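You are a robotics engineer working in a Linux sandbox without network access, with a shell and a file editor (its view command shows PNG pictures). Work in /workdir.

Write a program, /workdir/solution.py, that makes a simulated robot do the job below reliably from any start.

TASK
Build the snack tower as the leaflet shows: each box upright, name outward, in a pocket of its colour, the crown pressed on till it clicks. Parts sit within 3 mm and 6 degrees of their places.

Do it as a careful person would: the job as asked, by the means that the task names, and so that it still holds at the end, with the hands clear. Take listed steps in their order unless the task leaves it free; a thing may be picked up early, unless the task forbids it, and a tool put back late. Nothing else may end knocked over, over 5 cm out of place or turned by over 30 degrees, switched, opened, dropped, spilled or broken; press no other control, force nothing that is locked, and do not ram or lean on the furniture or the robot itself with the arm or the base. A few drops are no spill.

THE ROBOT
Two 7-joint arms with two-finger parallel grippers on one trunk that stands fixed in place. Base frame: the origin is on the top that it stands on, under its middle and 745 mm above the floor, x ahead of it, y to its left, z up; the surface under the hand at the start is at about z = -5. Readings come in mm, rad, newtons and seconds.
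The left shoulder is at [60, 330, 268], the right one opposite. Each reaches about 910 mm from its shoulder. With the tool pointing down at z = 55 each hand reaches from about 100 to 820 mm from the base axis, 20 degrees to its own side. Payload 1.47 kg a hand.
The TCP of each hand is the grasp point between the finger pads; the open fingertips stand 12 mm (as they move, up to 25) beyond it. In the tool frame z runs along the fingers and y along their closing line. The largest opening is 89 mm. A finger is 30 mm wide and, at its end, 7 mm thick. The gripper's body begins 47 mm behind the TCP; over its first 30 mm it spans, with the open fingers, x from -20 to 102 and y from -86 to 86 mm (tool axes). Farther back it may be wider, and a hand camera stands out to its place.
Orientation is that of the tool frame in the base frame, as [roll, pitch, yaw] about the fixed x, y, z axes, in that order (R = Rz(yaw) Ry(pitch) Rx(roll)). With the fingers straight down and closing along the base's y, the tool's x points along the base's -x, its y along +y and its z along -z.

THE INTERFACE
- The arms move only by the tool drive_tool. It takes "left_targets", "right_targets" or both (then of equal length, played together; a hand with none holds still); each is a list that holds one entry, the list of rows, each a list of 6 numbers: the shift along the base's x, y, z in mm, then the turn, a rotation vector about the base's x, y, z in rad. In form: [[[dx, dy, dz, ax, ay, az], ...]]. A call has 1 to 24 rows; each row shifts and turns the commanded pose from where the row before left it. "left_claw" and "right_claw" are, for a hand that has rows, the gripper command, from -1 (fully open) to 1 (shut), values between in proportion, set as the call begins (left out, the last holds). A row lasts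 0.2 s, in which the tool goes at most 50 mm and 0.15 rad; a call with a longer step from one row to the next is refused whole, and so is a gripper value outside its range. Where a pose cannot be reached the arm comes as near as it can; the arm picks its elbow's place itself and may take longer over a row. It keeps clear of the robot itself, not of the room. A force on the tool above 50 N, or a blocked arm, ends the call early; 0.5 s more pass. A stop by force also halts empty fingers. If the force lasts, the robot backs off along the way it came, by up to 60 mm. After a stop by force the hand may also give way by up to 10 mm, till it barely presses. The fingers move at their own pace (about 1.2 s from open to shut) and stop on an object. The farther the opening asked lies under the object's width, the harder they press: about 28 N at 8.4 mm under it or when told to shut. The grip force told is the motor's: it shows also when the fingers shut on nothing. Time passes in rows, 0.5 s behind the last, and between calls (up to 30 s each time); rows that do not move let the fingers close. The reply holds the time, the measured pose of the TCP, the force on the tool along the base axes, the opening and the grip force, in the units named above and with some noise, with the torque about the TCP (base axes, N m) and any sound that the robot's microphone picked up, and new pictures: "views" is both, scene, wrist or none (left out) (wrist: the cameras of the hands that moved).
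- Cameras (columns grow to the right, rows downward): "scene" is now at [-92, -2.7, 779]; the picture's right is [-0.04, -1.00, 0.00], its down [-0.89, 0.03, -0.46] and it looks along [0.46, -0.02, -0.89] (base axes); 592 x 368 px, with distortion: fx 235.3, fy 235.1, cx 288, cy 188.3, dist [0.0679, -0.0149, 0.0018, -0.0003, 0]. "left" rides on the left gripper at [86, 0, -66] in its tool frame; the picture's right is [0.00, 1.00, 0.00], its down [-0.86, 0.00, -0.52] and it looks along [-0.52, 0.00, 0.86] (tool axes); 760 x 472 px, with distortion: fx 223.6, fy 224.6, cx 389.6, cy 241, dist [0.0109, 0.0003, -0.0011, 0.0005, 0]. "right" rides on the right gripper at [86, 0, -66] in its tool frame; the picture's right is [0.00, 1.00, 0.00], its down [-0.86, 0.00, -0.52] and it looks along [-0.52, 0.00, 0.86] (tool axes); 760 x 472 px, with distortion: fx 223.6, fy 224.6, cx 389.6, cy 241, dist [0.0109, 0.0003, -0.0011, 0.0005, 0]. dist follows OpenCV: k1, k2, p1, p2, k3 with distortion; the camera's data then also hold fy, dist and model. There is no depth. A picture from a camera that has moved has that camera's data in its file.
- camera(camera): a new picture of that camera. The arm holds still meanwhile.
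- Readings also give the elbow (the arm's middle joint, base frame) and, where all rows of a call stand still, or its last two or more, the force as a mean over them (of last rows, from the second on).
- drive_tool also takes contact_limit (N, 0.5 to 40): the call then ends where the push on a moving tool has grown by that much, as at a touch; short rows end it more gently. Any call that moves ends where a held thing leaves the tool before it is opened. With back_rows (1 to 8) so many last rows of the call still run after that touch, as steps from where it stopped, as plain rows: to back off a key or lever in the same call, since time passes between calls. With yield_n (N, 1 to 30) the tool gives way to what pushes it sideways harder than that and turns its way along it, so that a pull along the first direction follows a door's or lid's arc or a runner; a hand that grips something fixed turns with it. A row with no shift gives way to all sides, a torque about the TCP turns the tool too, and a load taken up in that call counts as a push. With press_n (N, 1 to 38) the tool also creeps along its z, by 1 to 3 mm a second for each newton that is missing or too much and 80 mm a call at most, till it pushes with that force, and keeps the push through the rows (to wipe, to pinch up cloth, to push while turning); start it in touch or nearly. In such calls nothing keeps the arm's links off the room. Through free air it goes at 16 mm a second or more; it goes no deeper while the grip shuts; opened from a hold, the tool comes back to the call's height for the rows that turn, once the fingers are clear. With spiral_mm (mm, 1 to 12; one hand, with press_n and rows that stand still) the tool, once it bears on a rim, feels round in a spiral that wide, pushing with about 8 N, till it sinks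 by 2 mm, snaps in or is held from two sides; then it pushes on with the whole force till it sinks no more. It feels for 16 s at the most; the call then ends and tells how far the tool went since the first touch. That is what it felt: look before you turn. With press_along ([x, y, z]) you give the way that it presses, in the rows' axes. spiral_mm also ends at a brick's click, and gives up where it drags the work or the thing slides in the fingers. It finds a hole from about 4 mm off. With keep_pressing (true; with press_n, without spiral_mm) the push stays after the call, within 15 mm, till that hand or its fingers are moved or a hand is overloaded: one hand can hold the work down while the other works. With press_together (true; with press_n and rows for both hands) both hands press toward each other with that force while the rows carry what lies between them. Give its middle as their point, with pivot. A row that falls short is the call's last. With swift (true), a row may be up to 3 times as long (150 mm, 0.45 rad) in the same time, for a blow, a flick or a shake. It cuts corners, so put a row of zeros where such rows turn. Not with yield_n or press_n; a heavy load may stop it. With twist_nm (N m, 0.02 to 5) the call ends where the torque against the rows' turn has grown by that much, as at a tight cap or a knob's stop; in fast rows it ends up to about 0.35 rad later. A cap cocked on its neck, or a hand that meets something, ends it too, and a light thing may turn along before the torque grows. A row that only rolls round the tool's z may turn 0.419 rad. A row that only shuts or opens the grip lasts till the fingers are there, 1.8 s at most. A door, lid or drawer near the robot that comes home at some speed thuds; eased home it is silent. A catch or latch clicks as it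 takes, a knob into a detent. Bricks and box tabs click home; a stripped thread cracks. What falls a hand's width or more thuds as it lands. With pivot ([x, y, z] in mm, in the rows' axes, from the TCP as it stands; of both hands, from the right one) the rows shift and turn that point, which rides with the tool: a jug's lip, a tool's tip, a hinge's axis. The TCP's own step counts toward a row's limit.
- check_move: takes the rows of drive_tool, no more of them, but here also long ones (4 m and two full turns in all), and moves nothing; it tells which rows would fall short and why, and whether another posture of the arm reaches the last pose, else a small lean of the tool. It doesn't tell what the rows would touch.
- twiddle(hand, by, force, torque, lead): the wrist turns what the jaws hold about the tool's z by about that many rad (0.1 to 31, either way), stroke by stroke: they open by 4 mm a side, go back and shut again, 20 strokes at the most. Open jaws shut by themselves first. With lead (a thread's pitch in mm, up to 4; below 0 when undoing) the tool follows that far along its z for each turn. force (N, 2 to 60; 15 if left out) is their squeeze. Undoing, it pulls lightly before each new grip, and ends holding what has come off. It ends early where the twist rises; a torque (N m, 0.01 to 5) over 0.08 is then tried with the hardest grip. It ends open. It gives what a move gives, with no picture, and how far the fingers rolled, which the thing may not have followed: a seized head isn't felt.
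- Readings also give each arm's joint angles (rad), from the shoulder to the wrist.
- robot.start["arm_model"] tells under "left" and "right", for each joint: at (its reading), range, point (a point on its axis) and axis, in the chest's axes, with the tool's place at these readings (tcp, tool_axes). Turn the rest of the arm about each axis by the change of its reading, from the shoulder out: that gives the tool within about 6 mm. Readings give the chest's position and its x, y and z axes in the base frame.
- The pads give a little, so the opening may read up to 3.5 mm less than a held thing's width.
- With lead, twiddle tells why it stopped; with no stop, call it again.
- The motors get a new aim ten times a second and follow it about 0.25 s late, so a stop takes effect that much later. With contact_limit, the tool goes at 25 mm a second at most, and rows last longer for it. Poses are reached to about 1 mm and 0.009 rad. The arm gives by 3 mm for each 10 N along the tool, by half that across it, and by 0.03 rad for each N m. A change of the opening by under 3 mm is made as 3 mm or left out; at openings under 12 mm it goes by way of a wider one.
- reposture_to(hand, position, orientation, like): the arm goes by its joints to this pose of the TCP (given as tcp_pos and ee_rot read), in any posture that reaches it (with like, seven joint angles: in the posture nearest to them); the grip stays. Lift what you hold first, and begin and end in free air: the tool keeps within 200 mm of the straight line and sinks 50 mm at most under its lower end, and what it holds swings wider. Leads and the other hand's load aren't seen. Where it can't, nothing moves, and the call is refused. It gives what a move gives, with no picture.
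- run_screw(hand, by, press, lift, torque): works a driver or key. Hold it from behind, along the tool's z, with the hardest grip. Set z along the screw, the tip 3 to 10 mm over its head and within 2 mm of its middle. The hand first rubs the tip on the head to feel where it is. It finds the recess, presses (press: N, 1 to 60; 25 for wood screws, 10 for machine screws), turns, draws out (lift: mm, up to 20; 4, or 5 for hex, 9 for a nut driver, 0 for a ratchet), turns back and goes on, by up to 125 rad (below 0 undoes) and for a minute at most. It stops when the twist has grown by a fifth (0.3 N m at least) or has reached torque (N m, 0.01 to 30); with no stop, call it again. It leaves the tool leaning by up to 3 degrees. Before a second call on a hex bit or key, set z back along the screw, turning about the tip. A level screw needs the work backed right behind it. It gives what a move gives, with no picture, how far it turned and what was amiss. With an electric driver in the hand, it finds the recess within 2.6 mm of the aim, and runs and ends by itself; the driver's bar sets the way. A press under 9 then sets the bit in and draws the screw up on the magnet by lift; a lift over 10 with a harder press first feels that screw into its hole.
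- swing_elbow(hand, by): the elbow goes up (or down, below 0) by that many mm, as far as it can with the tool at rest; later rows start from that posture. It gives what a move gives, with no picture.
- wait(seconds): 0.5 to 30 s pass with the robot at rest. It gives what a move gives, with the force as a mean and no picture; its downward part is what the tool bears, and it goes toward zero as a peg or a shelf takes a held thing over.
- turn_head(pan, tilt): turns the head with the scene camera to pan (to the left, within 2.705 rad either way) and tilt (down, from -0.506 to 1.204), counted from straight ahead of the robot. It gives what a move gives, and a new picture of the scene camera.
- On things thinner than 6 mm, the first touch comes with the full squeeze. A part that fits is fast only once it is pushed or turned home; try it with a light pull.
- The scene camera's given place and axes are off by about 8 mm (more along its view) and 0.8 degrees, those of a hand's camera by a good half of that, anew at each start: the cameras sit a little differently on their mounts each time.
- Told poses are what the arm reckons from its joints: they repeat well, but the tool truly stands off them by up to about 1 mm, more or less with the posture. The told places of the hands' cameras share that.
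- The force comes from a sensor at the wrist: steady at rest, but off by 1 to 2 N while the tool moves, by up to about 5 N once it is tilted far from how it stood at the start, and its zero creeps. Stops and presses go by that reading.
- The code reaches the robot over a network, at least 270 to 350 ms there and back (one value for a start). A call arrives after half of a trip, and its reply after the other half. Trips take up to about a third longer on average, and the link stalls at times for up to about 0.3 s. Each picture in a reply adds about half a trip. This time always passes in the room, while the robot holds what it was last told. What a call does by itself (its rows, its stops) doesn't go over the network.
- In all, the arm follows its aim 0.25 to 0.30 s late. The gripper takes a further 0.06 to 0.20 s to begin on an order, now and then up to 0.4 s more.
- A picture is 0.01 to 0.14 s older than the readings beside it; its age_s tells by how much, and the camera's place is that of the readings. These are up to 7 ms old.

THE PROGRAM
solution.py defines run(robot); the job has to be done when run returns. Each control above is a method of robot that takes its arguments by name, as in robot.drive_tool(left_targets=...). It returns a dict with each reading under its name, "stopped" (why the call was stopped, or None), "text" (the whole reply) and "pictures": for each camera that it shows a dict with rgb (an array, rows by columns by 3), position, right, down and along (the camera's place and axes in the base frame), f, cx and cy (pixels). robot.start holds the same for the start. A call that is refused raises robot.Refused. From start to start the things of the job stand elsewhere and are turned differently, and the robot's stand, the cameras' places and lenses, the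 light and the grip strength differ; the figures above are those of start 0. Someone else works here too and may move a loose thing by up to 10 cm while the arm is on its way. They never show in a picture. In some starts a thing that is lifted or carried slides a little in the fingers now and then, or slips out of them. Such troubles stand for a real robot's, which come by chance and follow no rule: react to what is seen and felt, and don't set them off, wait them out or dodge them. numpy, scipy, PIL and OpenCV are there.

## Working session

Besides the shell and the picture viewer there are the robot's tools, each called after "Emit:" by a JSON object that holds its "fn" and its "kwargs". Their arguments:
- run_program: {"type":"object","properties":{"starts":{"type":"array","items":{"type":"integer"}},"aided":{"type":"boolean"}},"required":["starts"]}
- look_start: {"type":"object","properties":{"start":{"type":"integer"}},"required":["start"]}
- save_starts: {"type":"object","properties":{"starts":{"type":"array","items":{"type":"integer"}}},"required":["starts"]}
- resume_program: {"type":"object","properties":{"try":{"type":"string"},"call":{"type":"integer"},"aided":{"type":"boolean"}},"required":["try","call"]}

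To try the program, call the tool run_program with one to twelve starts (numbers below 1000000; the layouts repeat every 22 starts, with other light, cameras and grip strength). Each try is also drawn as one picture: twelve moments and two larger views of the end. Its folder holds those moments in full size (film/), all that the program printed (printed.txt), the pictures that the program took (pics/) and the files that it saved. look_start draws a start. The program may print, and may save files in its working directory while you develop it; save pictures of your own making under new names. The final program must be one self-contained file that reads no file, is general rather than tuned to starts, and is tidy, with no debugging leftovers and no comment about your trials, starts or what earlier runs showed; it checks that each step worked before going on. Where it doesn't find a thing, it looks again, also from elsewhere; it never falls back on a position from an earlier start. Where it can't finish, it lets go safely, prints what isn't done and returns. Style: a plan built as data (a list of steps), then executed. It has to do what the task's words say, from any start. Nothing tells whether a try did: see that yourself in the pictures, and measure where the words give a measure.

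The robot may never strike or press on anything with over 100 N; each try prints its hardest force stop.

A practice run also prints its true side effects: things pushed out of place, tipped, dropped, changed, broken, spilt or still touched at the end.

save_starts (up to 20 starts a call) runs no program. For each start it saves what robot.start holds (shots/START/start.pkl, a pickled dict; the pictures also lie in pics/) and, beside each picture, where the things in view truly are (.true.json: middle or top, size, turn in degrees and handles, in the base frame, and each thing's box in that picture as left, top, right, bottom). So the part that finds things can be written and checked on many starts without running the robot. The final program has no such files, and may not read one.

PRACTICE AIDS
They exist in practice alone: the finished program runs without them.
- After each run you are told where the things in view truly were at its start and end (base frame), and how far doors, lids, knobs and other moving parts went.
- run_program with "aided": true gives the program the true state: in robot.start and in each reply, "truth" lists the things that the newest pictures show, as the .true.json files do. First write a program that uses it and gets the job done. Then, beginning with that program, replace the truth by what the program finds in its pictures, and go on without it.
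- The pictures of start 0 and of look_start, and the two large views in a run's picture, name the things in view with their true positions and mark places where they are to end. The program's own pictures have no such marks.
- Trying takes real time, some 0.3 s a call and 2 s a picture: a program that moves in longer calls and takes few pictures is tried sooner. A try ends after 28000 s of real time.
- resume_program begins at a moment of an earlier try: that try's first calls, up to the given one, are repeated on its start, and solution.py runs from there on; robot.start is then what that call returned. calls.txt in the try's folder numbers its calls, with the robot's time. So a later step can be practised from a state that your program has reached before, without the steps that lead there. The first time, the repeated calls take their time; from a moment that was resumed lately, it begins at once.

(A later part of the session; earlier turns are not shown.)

Emit:
{"fn": "run_program", "kwargs": {"starts": [125,126,127,128,129,130,131,132,133,139,141,142], "aided": true}}

```text
start 125: the program ran to its end; ended at 1633 s after 795 calls; force stops 0; side effects: none; picture: runs/041_start125/film.png
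truly, at the start (base frame, mm): tower base middle [329.0, -87.0, 5.0], turned -78.0 degrees; tower drum middle [498.0, 59.0, 38.0], turned -72.0 degrees; upper tier middle [520.0, -247.0, 31.0], turned -84.0 degrees; wafer snack box middle [401.0, -221.0, 28.0], turned 163.0 degrees; cracker snack box middle [426.0, 288.0, 28.0], turned 119.0 degrees; wafer snack box middle [309.0, 87.0, 28.0], turned 122.0 degrees; cracker snack box middle [267.0, 181.0, 28.0], turned 68.0 degrees; wafer snack box middle [522.0, -20.0, 28.0], turned 7.0 degrees; cracker snack box middle [76.0, 182.0, 28.0], turned -15.0 degrees; wafer snack box middle [474.0, -95.0, 28.0], turned -171.0 degrees; cracker snack box middle [545.0, -94.0, 28.0], turned 54.0 degrees; coconut snack box middle [315.0, 224.0, 21.0], turned -62.0 degrees; coconut snack box middle [129.0, 40.0, 21.0], turned 135.0 degrees; coconut snack box middle [388.0, 152.0, 21.0], turned -134.0 degrees; coconut snack box middle [397.0, 66.0, 21.0], turned 157.0 degrees; large ribbon hoop middle [230.0, -329.0, 9.0], turned 94.0 degrees
truly, at the end (base frame, mm): tower base middle [329.0, -87.0, 5.0], turned -78.0 degrees; tower drum middle [329.0, -86.0, 52.0], turned 12.0 degrees; upper tier middle [329.0, -86.0, 124.0], turned -78.0 degrees; wafer snack box middle [262.0, -100.0, 42.0], turned -78.0 degrees; cracker snack box middle [385.0, -124.0, 42.0], turned 57.0 degrees; wafer snack box middle [343.0, -153.0, 42.0], turned 12.0 degrees; cracker snack box middle [292.0, -143.0, 42.0], turned -33.0 degrees; wafer snack box middle [396.0, -73.0, 42.0], turned 102.0 degrees; cracker snack box middle [366.0, -29.0, 42.0], turned 147.0 degrees; wafer snack box middle [315.0, -20.0, 42.0], turned -168.0 degrees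; cracker snack box middle [272.0, -50.0, 42.0], turned -123.0 degrees; coconut snack box middle [337.0, -122.0, 119.0], turned 12.0 degrees; coconut snack box middle [323.0, -51.0, 119.0], turned -168.0 degrees; coconut snack box middle [366.0, -78.0, 119.0], turned 102.0 degrees; coconut snack box middle [293.0, -94.0, 119.0], turned -78.0 degrees; large ribbon hoop middle [323.0, -88.0, 39.0], turned -78.0 degrees
MISS drum x1 | MISS large hoop x1 | fit purple box: the left arm does not take the posture asked x1 | MISS small hoop x1 | MISS crown x1 | fit crown: a part is no longer where it was x1 | MISS topper x1
The tower is built.
END real 2012 cpu 128 sim 1632 calls 795 pics 205

start 126: the program ran to its end; ended at 1547 s after 731 calls; force stops 0; side effects: none; picture: runs/041_start126/film.png
truly, at the start (base frame, mm): tower base middle [298.0, -111.0, 15.0], turned -87.0 degrees; tower drum middle [443.0, 14.0, 48.0], turned -81.0 degrees; upper tier middle [475.0, -284.0, 41.0], turned -82.0 degrees; wafer snack box middle [77.0, -85.0, 37.0], turned -16.0 degrees; cracker snack box middle [366.0, 248.0, 37.0], turned 96.0 degrees; wafer snack box middle [262.0, 161.0, 37.0], turned 70.0 degrees; cracker snack box middle [429.0, 142.0, 37.0], turned 84.0 degrees; wafer snack box middle [436.0, 205.0, 37.0], turned -148.0 degrees; cracker snack box middle [262.0, 88.0, 37.0], turned 110.0 degrees; wafer snack box middle [467.0, -153.0, 37.0], turned -16.0 degrees; cracker snack box middle [203.0, 88.0, 37.0], turned 168.0 degrees; coconut snack box middle [298.0, 243.0, 31.0], turned 110.0 degrees; coconut snack box middle [358.0, 52.0, 31.0], turned -55.0 degrees; coconut snack box middle [161.0, -155.0, 31.0], turned -16.0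 degrees; coconut snack box middle [606.0, 191.0, 31.0], turned -9.0 degrees; large ribbon hoop middle [289.0, -331.0, 19.0], turned -83.0 degrees
truly, at the end (base frame, mm): tower base middle [298.0, -111.0, 15.0], turned -87.0 degrees; tower drum middle [298.0, -111.0, 62.0], turned 93.0 degrees; upper tier middle [298.0, -111.0, 134.0], turned -177.0 degrees; wafer snack box middle [293.0, -43.0, 51.0], turned -177.0 degrees; cracker snack box middle [253.0, -161.0, 51.0], turned -41.0 degrees; wafer snack box middle [366.0, -107.0, 51.0], turned 94.0 degrees; cracker snack box middle [247.0, -65.0, 51.0], turned -132.0 degrees; wafer snack box middle [303.0, -179.0, 51.0], turned 4.0 degrees; cracker snack box middle [342.0, -59.0, 51.0], turned 138.0 degrees; wafer snack box middle [230.0, -115.0, 51.0], turned -87.0 degrees; cracker snack box middle [349.0, -155.0, 51.0], turned 48.0 degrees; coconut snack box middle [297.0, -74.0, 129.0], turned -177.0 degrees; coconut snack box middle [335.0, -109.0, 129.0], turned 93.0 degrees; coconut snack box middle [262.0, -113.0, 129.0], turned -87.0 degrees; coconut snack box middle [300.0, -147.0, 129.0], turned 3.0 degrees; large ribbon hoop middle [293.0, -110.0, 49.0], turned -86.0 degrees
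MISS large hoop x1 | MISS small hoop x1 | MISS crown x1
The tower is built.
END real 1901 cpu 128 sim 1546 calls 731 pics 189

start 127: the program ran to its end; ended at 1857 s after 941 calls; force stops 0; side effects: none; picture: runs/041_start127/film.png
truly, at the start (base frame, mm): tower base middle [319.0, -302.0, 11.0], turned 107.0 degrees; tower drum middle [496.0, -271.0, 44.0], turned 2.0 degrees; upper tier middle [573.0, -413.0, 37.0], turned -75.0 degrees; wafer snack box middle [477.0, -145.0, 34.0], turned -121.0 degrees; cracker snack box middle [416.0, -84.0, 34.0], turned -89.0 degrees; wafer snack box middle [286.0, -16.0, 34.0], turned -51.0 degrees; cracker snack box middle [91.0, 75.0, 34.0], turned 171.0 degrees; wafer snack box middle [241.0, 36.0, 34.0], turned 44.0 degrees; cracker snack box middle [470.0, -43.0, 34.0], turned 67.0 degrees; wafer snack box middle [68.0, -103.0, 34.0], turned -122.0 degrees; cracker snack box middle [531.0, -196.0, 34.0], turned 19.0 degrees; coconut snack box middle [142.0, -187.0, 27.0], turned -103.0 degrees; coconut snack box middle [263.0, -108.0, 27.0], turned 80.0 degrees; coconut snack box middle [543.0, -120.0, 27.0], turned -139.0 degrees; coconut snack box middle [329.0, -121.0, 27.0], turned -90.0 degrees; large ribbon hoop middle [405.0, -530.0, 15.0], turned -78.0 degrees
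truly, at the end (base frame, mm): tower base middle [319.0, -302.0, 11.0], turned 107.0 degrees; tower drum middle [319.0, -302.0, 58.0], turned 107.0 degrees; upper tier middle [319.0, -303.0, 130.0], turned -74.0 degrees; wafer snack box middle [339.0, -367.0, 48.0], turned 17.0 degrees; cracker snack box middle [379.0, -334.0, 48.0], turned 62.0 degrees; wafer snack box middle [299.0, -238.0, 48.0], turned -163.0 degrees; cracker snack box middle [287.0, -363.0, 48.0], turned -28.0 degrees; wafer snack box middle [384.0, -283.0, 48.0], turned 107.0 degrees; cracker snack box middle [258.0, -270.0, 48.0], turned -118.0 degrees; wafer snack box middle [254.0, -322.0, 48.0], turned -74.0 degrees; cracker snack box middle [351.0, -242.0, 48.0], turned 152.0 degrees; coconut snack box middle [284.0, -313.0, 125.0], turned -74.0 degrees; coconut snack box middle [309.0, -267.0, 125.0], turned -164.0 degrees; coconut snack box middle [355.0, -293.0, 125.0], turned 106.0 degrees; coconut snack box middle [330.0, -338.0, 125.0], turned 16.0 degrees; large ribbon hoop middle [318.0, -295.0, 45.0], turned -163.0 degrees
MISS drum x1 | MISS large hoop x1 | MISS tier x1 | MISS purple box x1 | fit small hoop: the small hoop stands otherwise than it did x1 | MISS small hoop x1 | MISS crown x1 | MISS topper x1
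The tower is built.
END real 2299 cpu 144 sim 1856 calls 941 pics 244

start 128: the program ran to its end; ended at 1658 s after 794 calls; force stops 0; side effects: none; picture: runs/041_start128/film.png
truly, at the start (base frame, mm): tower base middle [242.0, -159.0, 13.0], turned -105.0 degrees; tower drum middle [453.0, -59.0, 45.0], turned 99.0 degrees; upper tier middle [423.0, -369.0, 39.0], turned -102.0 degrees; wafer snack box middle [255.0, 166.0, 35.0], turned -128.0 degrees; cracker snack box middle [365.0, 211.0, 35.0], turned -149.0 degrees; wafer snack box middle [293.0, 12.0, 35.0], turned 157.0 degrees; cracker snack box middle [478.0, 201.0, 35.0], turned 97.0 degrees; wafer snack box middle [396.0, 66.0, 35.0], turned 64.0 degrees; cracker snack box middle [473.0, -132.0, 35.0], turned 172.0 degrees; wafer snack box middle [109.0, 19.0, 35.0], turned -173.0 degrees; cracker snack box middle [353.0, 115.0, 35.0], turned 100.0 degrees; coconut snack box middle [211.0, 35.0, 29.0], turned 115.0 degrees; coconut snack box middle [239.0, 111.0, 29.0], turned 172.0 degrees; coconut snack box middle [492.0, 114.0, 29.0], turned -4.0 degrees; coconut snack box middle [170.0, -14.0, 29.0], turned -12.0 degrees; large ribbon hoop middle [239.0, -375.0, 17.0], turned -99.0 degrees
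truly, at the end (base frame, mm): tower base middle [242.0, -159.0, 13.0], turned -105.0 degrees; tower drum middle [242.0, -159.0, 59.0], turned 165.0 degrees; upper tier middle [242.0, -160.0, 132.0], turned -105.0 degrees; wafer snack box middle [307.0, -177.0, 49.0], turned 74.0 degrees; cracker snack box middle [209.0, -99.0, 49.0], turned -150.0 degrees; wafer snack box middle [224.0, -225.0, 49.0], turned -16.0 degrees; cracker snack box middle [301.0, -125.0, 49.0], turned 120.0 degrees; wafer snack box middle [260.0, -94.0, 49.0], turned 164.0 degrees; cracker snack box middle [276.0, -219.0, 49.0], turned 30.0 degrees; wafer snack box middle [176.0, -141.0, 49.0], turned -105.0 degrees; cracker snack box middle [183.0, -193.0, 49.0], turned -61.0 degrees; coconut snack box middle [233.0, -195.0, 127.0], turned -15.0 degrees; coconut snack box middle [279.0, -170.0, 127.0], turned 75.0 degrees; coconut snack box middle [253.0, -125.0, 127.0], turned 165.0 degrees; coconut snack box middle [207.0, -150.0, 127.0], turned -105.0 degrees; large ribbon hoop middle [235.0, -158.0, 47.0], turned -105.0 degrees
MISS drum x1 | MISS large hoop x1 | MISS small hoop x1 | centre small hoop: a small hoop is out of its seat x1 | centre small hoop: the small hoop is nowhere to be seen x1 | MISS topper x1
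The tower is built.
END real 1959 cpu 128 sim 1657 calls 794 pics 209

start 129: the program ran to its end; ended at 2432 s after 1042 calls; force stops 0; side effects: none; picture: runs/041_start129/film.png
truly, at the start (base frame, mm): tower base middle [335.0, -1.0, 5.0], turned -82.0 degrees; tower drum middle [504.0, 128.0, 38.0], turned 3.0 degrees; upper tier middle [522.0, -189.0, 31.0], turned -87.0 degrees; wafer snack box middle [136.0, 71.0, 28.0], turned 82.0 degrees; cracker snack box middle [380.0, 166.0, 28.0], turned -104.0 degrees; wafer snack box middle [225.0, 225.0, 28.0], turned -100.0 degrees; cracker snack box middle [85.0, 148.0, 28.0], turned 20.0 degrees; wafer snack box middle [409.0, 295.0, 28.0], turned 171.0 degrees; cracker snack box middle [169.0, -48.0, 28.0], turned -78.0 degrees; wafer snack box middle [257.0, 145.0, 28.0], turned 137.0 degrees; cracker snack box middle [305.0, 319.0, 28.0], turned -3.0 degrees; coconut snack box middle [237.0, 301.0, 21.0], turned 106.0 degrees; coconut snack box middle [426.0, 366.0, 21.0], turned 131.0 degrees; coconut snack box middle [524.0, 22.0, 21.0], turned -127.0 degrees; coconut snack box middle [278.0, 219.0, 21.0], turned 54.0 degrees; large ribbon hoop middle [304.0, -245.0, 9.0], turned -86.0 degrees
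truly, at the end (base frame, mm): tower base middle [335.0, -1.0, 5.0], turned -82.0 degrees; tower drum middle [336.0, -1.0, 52.0], turned -81.0 degrees; upper tier middle [336.0, -1.0, 124.0], turned 10.0 degrees; wafer snack box middle [403.0, 8.0, 42.0], turned 98.0 degrees; cracker snack box middle [390.0, -42.0, 42.0], turned 54.0 degrees; wafer snack box middle [326.0, 67.0, 42.0], turned -172.0 degrees; cracker snack box middle [377.0, 54.0, 42.0], turned 143.0 degrees; wafer snack box middle [346.0, -68.0, 42.0], turned 8.0 degrees; cracker snack box middle [295.0, -56.0, 42.0], turned -37.0 degrees; wafer snack box middle [269.0, -10.0, 42.0], turned -82.0 degrees; cracker snack box middle [281.0, 41.0, 42.0], turned -127.0 degrees; coconut snack box middle [330.0, 35.0, 119.0], turned -170.0 degrees; coconut snack box middle [343.0, -37.0, 119.0], turned 10.0 degrees; coconut snack box middle [373.0, 5.0, 119.0], turned 100.0 degrees; coconut snack box middle [300.0, -7.0, 119.0], turned -80.0 degrees; large ribbon hoop middle [329.0, -2.0, 39.0], turned -82.0 degrees
fit large hoop: a part is no longer where it was x1 | MISS large hoop x1 | fit large hoop: the large hoop slipped out of the hand x1 | MISS small hoop x1 | centre small hoop: a small hoop is out of its seat x1 | centre small hoop: the small hoop is nowhere to be seen x10 | MISS crown x1
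The tower is built.
END real 2583 cpu 229 sim 2431 calls 1042 pics 308

start 130: the program ran to its end; ended at 1057 s after 450 calls; force stops 0; side effects: tw coconut1 is still touched; picture: runs/041_start130/film.png
truly, at the start (base frame, mm): tower base middle [285.0, 70.0, 9.0], turned -78.0 degrees; tower drum middle [445.0, 207.0, 41.0], turned -144.0 degrees; upper tier middle [494.0, -120.0, 34.0], turned -78.0 degrees; wafer snack box middle [120.0, -22.0, 31.0], turned 59.0 degrees; cracker snack box middle [182.0, 259.0, 31.0], turned -35.0 degrees; wafer snack box middle [200.0, 319.0, 31.0], turned 9.0 degrees; cracker snack box middle [-10.0, 227.0, 31.0], turned -164.0 degrees; wafer snack box middle [439.0, 8.0, 31.0], turned -179.0 degrees; cracker snack box middle [469.0, 113.0, 31.0], turned -72.0 degrees; wafer snack box middle [91.0, 54.0, 31.0], turned 4.0 degrees; cracker snack box middle [337.0, 273.0, 31.0], turned -91.0 degrees; coconut snack box middle [55.0, 427.0, 24.0], turned -68.0 degrees; coconut snack box middle [41.0, 188.0, 24.0], turned 143.0 degrees; coconut snack box middle [156.0, 187.0, 24.0], turned 17.0 degrees; coconut snack box middle [432.0, 61.0, 24.0], turned 117.0 degrees; large ribbon hoop middle [236.0, -186.0, 12.0], turned -16.0 degrees
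truly, at the end (base frame, mm): tower base middle [285.0, 70.0, 9.0], turned -78.0 degrees; tower drum middle [286.0, 70.0, 55.0], turned 102.0 degrees; upper tier middle [286.0, 70.0, 127.0], turned -78.0 degrees; wafer snack box middle [219.0, 55.0, 45.0], turned -78.0 degrees; cracker snack box middle [322.0, 128.0, 45.0], turned 147.0 degrees; wafer snack box middle [271.0, 137.0, 45.0], turned -168.0 degrees; cracker snack box middle [228.0, 107.0, 45.0], turned -123.0 degrees; wafer snack box middle [300.0, 3.0, 45.0], turned 12.0 degrees; cracker snack box middle [249.0, 13.0, 45.0], turned -33.0 degrees; wafer snack box middle [353.0, 84.0, 45.0], turned 102.0 degrees; cracker snack box middle [343.0, 34.0, 45.0], turned 57.0 degrees; coconut snack box middle [261.0, 349.0, 127.0], turned 91.0 degrees; coconut snack box middle [294.0, 34.0, 122.0], turned 12.0 degrees; coconut snack box middle [250.0, 63.0, 122.0], turned -78.0 degrees; coconut snack box middle [323.0, 77.0, 122.0], turned 102.0 degrees; large ribbon hoop middle [279.0, 69.0, 42.0], turned -78.0 degrees
MISS drum x1 | MISS large hoop x1 | MISS tier x1 | fit purple box: there is no clear way for the left arm x1
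", line 734, in fit_edges
    doubt = length(freedom[:, :3] + np.cross(freedom[:, 3:], corners)).max()
    return umr_maximum(a, axis, None, out, keepdims, initial, where)
ValueError: zero-size array to reduction operation maximum which has no identity

", line 734, in fit_edges
    doubt = length(freedom[:, :3] + np.cross(freedom[:, 3:], corners)).max()
    return umr_maximum(a, axis, None, out, keepdims, initial, where)
ValueError: zero-size array to reduction operation maximum which has no identity

END real 1402 cpu 175 sim 1056 calls 447 pics 114

start 131: the program ran to its end; ended at 1402 s after 654 calls; force stops 0; side effects: none; picture: runs/041_start131/film.png
truly, at the start (base frame, mm): tower base middle [332.0, -25.0, 11.0], turned -83.0 degrees; tower drum middle [309.0, 151.0, 43.0], turned 61.0 degrees; upper tier middle [482.0, -203.0, 37.0], turned -79.0 degrees; wafer snack box middle [99.0, 12.0, 33.0], turned -5.0 degrees; cracker snack box middle [447.0, 149.0, 33.0], turned 178.0 degrees; wafer snack box middle [379.0, 321.0, 33.0], turned -100.0 degrees; cracker snack box middle [268.0, 233.0, 33.0], turned -86.0 degrees; wafer snack box middle [466.0, -10.0, 33.0], turned 118.0 degrees; cracker snack box middle [193.0, 30.0, 33.0], turned 102.0 degrees; wafer snack box middle [473.0, 73.0, 33.0], turned 98.0 degrees; cracker snack box middle [58.0, 134.0, 33.0], turned -166.0 degrees; coconut snack box middle [236.0, 152.0, 27.0], turned 106.0 degrees; coconut snack box middle [383.0, 259.0, 27.0], turned 27.0 degrees; coconut snack box middle [481.0, 342.0, 27.0], turned -63.0 degrees; coconut snack box middle [314.0, 353.0, 27.0], turned -5.0 degrees; large ribbon hoop middle [241.0, -278.0, 15.0], turned -141.0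 degrees
truly, at the end (base frame, mm): tower base middle [332.0, -25.0, 11.0], turned -83.0 degrees; tower drum middle [332.0, -25.0, 57.0], turned 7.0 degrees; upper tier middle [333.0, -25.0, 130.0], turned -173.0 degrees; wafer snack box middle [324.0, 43.0, 47.0], turned -173.0 degrees; cracker snack box middle [385.0, -66.0, 47.0], turned 52.0 degrees; wafer snack box middle [264.0, -33.0, 47.0], turned -83.0 degrees; cracker snack box middle [374.0, 28.0, 47.0], turned 142.0 degrees; wafer snack box middle [340.0, -92.0, 47.0], turned 6.0 degrees; cracker snack box middle [290.0, -78.0, 47.0], turned -36.0 degrees; wafer snack box middle [400.0, -17.0, 47.0], turned 97.0 degrees; cracker snack box middle [278.0, 17.0, 47.0], turned -128.0 degrees; coconut snack box middle [297.0, -30.0, 125.0], turned -83.0 degrees; coconut snack box middle [370.0, -22.0, 125.0], turned 96.0 degrees; coconut snack box middle [337.0, -63.0, 125.0], turned 7.0 degrees; coconut snack box middle [329.0, 11.0, 125.0], turned -173.0 degrees; large ribbon hoop middle [326.0, -25.0, 45.0], turned -83.0 degrees
MISS large hoop x1 | MISS small hoop x1
The tower is built.
END real 1695 cpu 107 sim 1401 calls 654 pics 168

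start 132: the program ran to its end; ended at 1543 s after 740 calls; force stops 0; side effects: none; picture: runs/041_start132/film.png
truly, at the start (base frame, mm): tower base middle [293.0, 7.0, 11.0], turned -77.0 degrees; tower drum middle [428.0, 194.0, 43.0], turned 77.0 degrees; upper tier middle [506.0, -117.0, 36.0], turned -77.0 degrees; wafer snack box middle [213.0, 163.0, 33.0], turned -170.0 degrees; cracker snack box middle [269.0, 173.0, 33.0], turned 111.0 degrees; wafer snack box middle [126.0, 27.0, 33.0], turned -55.0 degrees; cracker snack box middle [169.0, 228.0, 33.0], turned 25.0 degrees; wafer snack box middle [179.0, 298.0, 33.0], turned -112.0 degrees; cracker snack box middle [369.0, 402.0, 33.0], turned 99.0 degrees; wafer snack box middle [459.0, 1.0, 33.0], turned -64.0 degrees; cracker snack box middle [110.0, 81.0, 33.0], turned 32.0 degrees; coconut snack box middle [69.0, 198.0, 26.0], turned -138.0 degrees; coconut snack box middle [253.0, 347.0, 26.0], turned -79.0 degrees; coconut snack box middle [424.0, 342.0, 26.0], turned -135.0 degrees; coconut snack box middle [256.0, 233.0, 26.0], turned 179.0 degrees; large ribbon hoop middle [336.0, -205.0, 14.0], turned -77.0 degrees
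truly, at the end (base frame, mm): tower base middle [293.0, 7.0, 11.0], turned -77.0 degrees; tower drum middle [294.0, 7.0, 57.0], turned -168.0 degrees; upper tier middle [294.0, 7.0, 129.0], turned -77.0 degrees; wafer snack box middle [227.0, -8.0, 47.0], turned -77.0 degrees; cracker snack box middle [351.0, -29.0, 47.0], turned 58.0 degrees; wafer snack box middle [359.0, 23.0, 47.0], turned 103.0 degrees; cracker snack box middle [236.0, 43.0, 47.0], turned -122.0 degrees; wafer snack box middle [278.0, 73.0, 47.0], turned -167.0 degrees; cracker snack box middle [330.0, 65.0, 47.0], turned 148.0 degrees; wafer snack box middle [309.0, -58.0, 47.0], turned 13.0 degrees; cracker snack box middle [257.0, -51.0, 47.0], turned -32.0 degrees; coconut snack box middle [330.0, 15.0, 124.0], turned 102.0 degrees; coconut snack box middle [286.0, 43.0, 124.0], turned -167.0 degrees; coconut snack box middle [302.0, -29.0, 124.0], turned 12.0 degrees; coconut snack box middle [258.0, -2.0, 124.0], turned -78.0 degrees; large ribbon hoop middle [287.0, 6.0, 44.0], turned -77.0 degrees
MISS drum x1 | MISS green box x1 | MISS large hoop x1 | fit tier: a part is no longer where it was x1 | MISS small hoop x1
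The tower is built.
END real 1879 cpu 133 sim 1542 calls 740 pics 193

start 133: the program ran to its end; ended at 1510 s after 719 calls; force stops 0; side effects: none; picture: runs/041_start133/film.png
truly, at the start (base frame, mm): tower base middle [321.0, -371.0, 11.0], turned -89.0 degrees; tower drum middle [500.0, 43.0, 43.0], turned 19.0 degrees; upper tier middle [507.0, -568.0, 37.0], turned -83.0 degrees; wafer snack box middle [374.0, -224.0, 33.0], turned 47.0 degrees; cracker snack box middle [283.0, -79.0, 33.0], turned 32.0 degrees; wafer snack box middle [333.0, -146.0, 33.0], turned 179.0 degrees; cracker snack box middle [312.0, -201.0, 33.0], turned -24.0 degrees; wafer snack box middle [485.0, -248.0, 33.0], turned -102.0 degrees; cracker snack box middle [193.0, -134.0, 33.0], turned -124.0 degrees; wafer snack box middle [551.0, -365.0, 33.0], turned 1.0 degrees; cracker snack box middle [500.0, -33.0, 33.0], turned 175.0 degrees; coconut snack box middle [270.0, -19.0, 27.0], turned 118.0 degrees; coconut snack box middle [225.0, -241.0, 27.0], turned -22.0 degrees; coconut snack box middle [457.0, -184.0, 27.0], turned 46.0 degrees; coconut snack box middle [368.0, -91.0, 27.0], turned -135.0 degrees; large ribbon hoop middle [157.0, -613.0, 15.0], turned 109.0 degrees
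truly, at the end (base frame, mm): tower base middle [321.0, -371.0, 11.0], turned -89.0 degrees; upper tier middle [321.0, -372.0, 130.0], turned -90.0 degrees; wafer snack box middle [322.0, -439.0, 47.0], turned 1.0 degrees; cracker snack box middle [273.0, -419.0, 47.0], turned -45.0 degrees; wafer snack box middle [320.0, -303.0, 47.0], turned -179.0 degrees; cracker snack box middle [368.0, -322.0, 47.0], turned 135.0 degrees; wafer snack box middle [389.0, -370.0, 47.0], turned 91.0 degrees; cracker snack box middle [273.0, -324.0, 47.0], turned -134.0 degrees; wafer snack box middle [253.0, -372.0, 47.0], turned -90.0 degrees; cracker snack box middle [370.0, -419.0, 47.0], turned 45.0 degrees; coconut snack box middle [358.0, -372.0, 125.0], turned 90.0 degrees; coconut snack box middle [285.0, -372.0, 125.0], turned -90.0 degrees; coconut snack box middle [321.0, -408.0, 125.0], turned 0.0 degrees; coconut snack box middle [322.0, -335.0, 125.0], turned -180.0 degrees; large ribbon hoop middle [321.0, -365.0, 45.0], turned -180.0 degrees; small ribbon hoop middle [321.0, -367.0, 122.0], turned 179.0 degrees
MISS green box x1 | MISS large hoop x1 | MISS tier x1 | MISS small hoop x1 | centre small hoop: a small hoop is out of its seat x1 | centre small hoop: the small hoop is nowhere to be seen x1 | centre small hoop: the small hoop stands otherwise than it did x3
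The tower is built.
END real 1851 cpu 133 sim 1510 calls 719 pics 201

start 139: the program ran to its end; ended at 1510 s after 721 calls; force stops 0; side effects: none; picture: runs/041_start139/film.png
truly, at the start (base frame, mm): tower base middle [225.0, -392.0, 8.0], turned -102.0 degrees; tower drum middle [404.0, -271.0, 40.0], turned -134.0 degrees; upper tier middle [387.0, -548.0, 34.0], turned -108.0 degrees; wafer snack box middle [41.0, -250.0, 30.0], turned -172.0 degrees; cracker snack box middle [497.0, -58.0, 30.0], turned 51.0 degrees; wafer snack box middle [440.0, -161.0, 30.0], turned -116.0 degrees; cracker snack box middle [403.0, -355.0, 30.0], turned 83.0 degrees; wafer snack box middle [402.0, -437.0, 30.0], turned 43.0 degrees; cracker snack box middle [505.0, -125.0, 30.0], turned 86.0 degrees; wafer snack box middle [254.0, -74.0, 30.0], turned 170.0 degrees; cracker snack box middle [124.0, -235.0, 30.0], turned -60.0 degrees; coconut snack box middle [306.0, -270.0, 24.0], turned 173.0 degrees; coconut snack box middle [234.0, -228.0, 24.0], turned -103.0 degrees; coconut snack box middle [270.0, -126.0, 24.0], turned -131.0 degrees; coconut snack box middle [172.0, -102.0, 24.0], turned 82.0 degrees; small ribbon hoop middle [348.0, -720.0, 7.0], turned -74.0 degrees
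truly, at the end (base frame, mm): tower base middle [267.0, -408.0, 8.0], turned -102.0 degrees; tower drum middle [267.0, -408.0, 54.0], turned -101.0 degrees; upper tier middle [267.0, -408.0, 127.0], turned 169.0 degrees; wafer snack box middle [200.0, -394.0, 44.0], turned -101.0 degrees; cracker snack box middle [324.0, -371.0, 44.0], turned 124.0 degrees; wafer snack box middle [334.0, -421.0, 44.0], turned 79.0 degrees; cracker snack box middle [211.0, -446.0, 44.0], turned -57.0 degrees; wafer snack box middle [254.0, -475.0, 44.0], turned -12.0 degrees; cracker snack box middle [305.0, -465.0, 44.0], turned 33.0 degrees; wafer snack box middle [280.0, -341.0, 44.0], turned 169.0 degrees; cracker snack box middle [229.0, -350.0, 44.0], turned -146.0 degrees; coconut snack box middle [275.0, -372.0, 122.0], turned 169.0 degrees; coconut snack box middle [231.0, -400.0, 122.0], turned -101.0 degrees; coconut snack box middle [304.0, -414.0, 122.0], turned 79.0 degrees; coconut snack box middle [261.0, -444.0, 122.0], turned -11.0 degrees; large ribbon hoop middle [265.0, -414.0, 42.0], turned -11.0 degrees
fit drum: the drum slipped out of the hand x1 | MISS large hoop x1 | MISS tier x1 | MISS small hoop x1 | MISS topper x1
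The tower is built.
END real 1881 cpu 143 sim 1510 calls 719 pics 189

start 141: the program ran to its end; ended at 1621 s after 762 calls; force stops 0; side effects: none; picture: runs/041_start141/film.png
truly, at the start (base frame, mm): tower base middle [267.0, -334.0, 6.0], turned -5.0 degrees; tower drum middle [462.0, -349.0, 39.0], turned -175.0 degrees; upper tier middle [445.0, -539.0, 32.0], turned -94.0 degrees; wafer snack box middle [373.0, -39.0, 29.0], turned 138.0 degrees; cracker snack box middle [465.0, -119.0, 29.0], turned -31.0 degrees; wafer snack box middle [289.0, -34.0, 29.0], turned -9.0 degrees; cracker snack box middle [138.0, 18.0, 29.0], turned 153.0 degrees; wafer snack box middle [261.0, -86.0, 29.0], turned 107.0 degrees; cracker snack box middle [150.0, -157.0, 29.0], turned 55.0 degrees; wafer snack box middle [487.0, -189.0, 29.0], turned 166.0 degrees; cracker snack box middle [458.0, -56.0, 29.0], turned -114.0 degrees; coconut snack box middle [135.0, -222.0, 22.0], turned -125.0 degrees; coconut snack box middle [295.0, 30.0, 22.0], turned 44.0 degrees; coconut snack box middle [68.0, -109.0, 22.0], turned -132.0 degrees; coconut snack box middle [483.0, -266.0, 22.0], turned -6.0 degrees; large ribbon hoop middle [48.0, -520.0, 10.0], turned 179.0 degrees
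truly, at the end (base frame, mm): tower base middle [282.0, -335.0, 6.0], turned -5.0 degrees; tower drum middle [282.0, -334.0, 53.0], turned 85.0 degrees; upper tier middle [283.0, -334.0, 125.0], turned 174.0 degrees; wafer snack box middle [214.0, -329.0, 43.0], turned -95.0 degrees; cracker snack box middle [326.0, -387.0, 43.0], turned 40.0 degrees; wafer snack box middle [276.0, -402.0, 43.0], turned -5.0 degrees; cracker snack box middle [239.0, -282.0, 43.0], turned -140.0 degrees; wafer snack box middle [350.0, -341.0, 43.0], turned 85.0 degrees; cracker snack box middle [231.0, -378.0, 43.0], turned -50.0 degrees; wafer snack box middle [289.0, -266.0, 43.0], turned 175.0 degrees; cracker snack box middle [334.0, -291.0, 43.0], turned 130.0 degrees; coconut snack box middle [246.0, -330.0, 120.0], turned -96.0 degrees; coconut snack box middle [319.0, -337.0, 120.0], turned 84.0 degrees; coconut snack box middle [286.0, -297.0, 120.0], turned 174.0 degrees; coconut snack box middle [279.0, -370.0, 120.0], turned -6.0 degrees; large ribbon hoop middle [282.0, -342.0, 40.0], turned -5.0 degrees
fit large hoop: the large hoop stands otherwise than it did x1 | fit large hoop: a part is no longer where it was x1 | MISS large hoop x1 | MISS tier x1 | MISS small hoop x1 | MISS crown x1
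The tower is built.
END real 1966 cpu 182 sim 1620 calls 762 pics 201

start 142: the program ran to its end; ended at 1606 s after 804 calls; force stops 0; side effects: none; picture: runs/041_start142/film.png
truly, at the start (base frame, mm): tower base middle [232.0, -294.0, 8.0], turned -106.0 degrees; tower drum middle [429.0, -232.0, 40.0], turned -109.0 degrees; upper tier middle [313.0, -536.0, 33.0], turned 75.0 degrees; wafer snack box middle [297.0, -76.0, 30.0], turned 11.0 degrees; cracker snack box middle [238.0, -116.0, 30.0], turned -164.0 degrees; wafer snack box middle [10.0, -236.0, 30.0], turned 85.0 degrees; cracker snack box middle [293.0, -172.0, 30.0], turned -127.0 degrees; wafer snack box middle [156.0, -25.0, 30.0], turned 177.0 degrees; cracker snack box middle [145.0, -91.0, 30.0], turned 50.0 degrees; wafer snack box middle [281.0, 14.0, 30.0], turned 10.0 degrees; cracker snack box middle [409.0, -310.0, 30.0], turned 109.0 degrees; coconut snack box middle [135.0, 64.0, 23.0], turned -131.0 degrees; coconut snack box middle [56.0, -168.0, 23.0], turned -9.0 degrees; coconut snack box middle [353.0, -181.0, 23.0], turned -160.0 degrees; coconut snack box middle [440.0, -130.0, 23.0], turned -44.0 degrees; large ribbon hoop middle [98.0, -497.0, 11.0], turned -104.0 degrees
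truly, at the end (base frame, mm): tower base middle [275.0, -297.0, 8.0], turned -106.0 degrees; tower drum middle [276.0, -296.0, 54.0], turned 74.0 degrees; upper tier middle [276.0, -296.0, 126.0], turned 74.0 degrees; wafer snack box middle [294.0, -231.0, 44.0], turned 164.0 degrees; cracker snack box middle [335.0, -264.0, 44.0], turned 120.0 degrees; wafer snack box middle [257.0, -363.0, 44.0], turned -16.0 degrees; cracker snack box middle [217.0, -330.0, 44.0], turned -61.0 degrees; wafer snack box middle [340.0, -315.0, 44.0], turned 74.0 degrees; cracker snack box middle [243.0, -237.0, 44.0], turned -151.0 degrees; wafer snack box middle [210.0, -278.0, 44.0], turned -106.0 degrees; cracker snack box middle [309.0, -356.0, 44.0], turned 29.0 degrees; coconut snack box middle [266.0, -332.0, 121.0], turned -15.0 degrees; coconut snack box middle [241.0, -286.0, 121.0], turned -106.0 degrees; coconut snack box middle [311.0, -306.0, 121.0], turned 74.0 degrees; coconut snack box middle [286.0, -261.0, 121.0], turned 164.0 degrees; large ribbon hoop middle [274.0, -303.0, 41.0], turned -16.0 degrees
MISS large hoop x1 | MISS tier x1 | MISS purple box x1 | MISS small hoop x1 | MISS crown x1
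The tower is built.
END real 1999 cpu 137 sim 1606 calls 803 pics 207
```

```bash
cd /workdir && wc -l src/* && tail -60 runs/041_start130/trace.txt
```

```text
    18 src/00_head.py
    30 src/05_plan.py
    83 src/10_math.py
   288 src/20_shapes.py
   116 src/25_kinematics.py
   235 src/30_views.py
    59 src/35_calib.py
   112 src/37_colour.py
   140 src/40_kinds.py
    52 src/48_stereo.py
   427 src/50_scene.py
   338 src/60_planner.py
   159 src/70_arms.py
   419 src/80_builder.py
  2476 total
                  ~~~~~~~~~~^^^^^^^^^^^^^^^^^^^^^^^^^^^^^^^^^^^^^^^^^^^^^^^^^^^^^^^^^^^^^^^^^^^
  File "solution.py", line 2507, in g
    try:r=f(*a,**k)
          ~^^^^^^^^
  File "solution.py", line 1256, in judge
    fit = fit_edges(views, self.outline(thing), pose, freedom, self.bodies(self.unit_of(thing)))
  File "solution.py", line 734, in fit_edges
    doubt = length(freedom[:, :3] + np.cross(freedom[:, 3:], corners)).max()
    return umr_maximum(a, axis, None, out, keepdims, initial, where)
ValueError: zero-size array to reduction operation maximum which has no identity

!! Traceback (most recent call last):
  File "solution.py", line 2560, in run
    try:_run(robot)
        ~~~~^^^^^^^
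  File "solution.py", line 2474, in run
    builder.retire()
    ~~~~~~~~~~~~~~^^
  File "solution.py", line 2456, in retire
    self.empty_hands()
    ~~~~~~~~~~~~~~~~^^
  File "solution.py", line 2353, in empty_hands
    self.set_aside(arm)
    ~~~~~~~~~~~~~~^^^^^
  File "solution.py", line 2346, in set_aside
    return self.put(arm, site, site.station(arm.side, 0))
           ~~~~~~~~^^^^^^^^^^^^^^^^^^^^^^^^^^^^^^^^^^^^^^
  File "solution.py", line 2579, in _putm
    try:_put1(self,arm,site,station)
        ~~~~~^^^^^^^^^^^^^^^^^^^^^^^
  File "solution.py", line 2304, in put
    self.lower(arm, site, station)
    ~~~~~~~~~~^^^^^^^^^^^^^^^^^^^^
  File "solution.py", line 2268, in lower
    tool, held = self.sight(arm, site, station), arm.held
                 ~~~~~~~~~~^^^^^^^^^^^^^^^^^^^^
  File "solution.py", line 2571, in _sight
    tool=_sight0(self,arm,site,station)
  File "solution.py", line 2218, in sight
    held, goal = scene.track_in_hand(thing, view, arm.held), site.pose
                 ~~~~~~~~~~~~~~~~~~~^^^^^^^^^^^^^^^^^^^^^^^
  File "solution.py", line 1291, in track_in_hand
    firm, slid = (self.judge(thing, [(view, view.labels)], frame(-sunk * Z) @ thing.pose, play)
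    ^^^^^^^^^^
  File "solution.py", line 1291, in <genexpr>
    firm, slid = (self.judge(thing, [(view, view.labels)], frame(-sunk * Z) @ thing.pose, play)
                  ~~~~~~~~~~^^^^^^^^^^^^^^^^^^^^^^^^^^^^^^^^^^^^^^^^^^^^^^^^^^^^^^^^^^^^^^^^^^^
  File "solution.py", line 2507, in g
    try:r=f(*a,**k)
          ~^^^^^^^^
  File "solution.py", line 1256, in judge
    fit = fit_edges(views, self.outline(thing), pose, freedom, self.bodies(self.unit_of(thing)))
  File "solution.py", line 734, in fit_edges
    doubt = length(freedom[:, :3] + np.cross(freedom[:, 3:], corners)).max()
    return umr_maximum(a, axis, None, out, keepdims, initial, where)
ValueError: zero-size array to reduction operation maximum which has no identity

!! END real 1402 cpu 175 sim 1056 calls 447 pics 114
```

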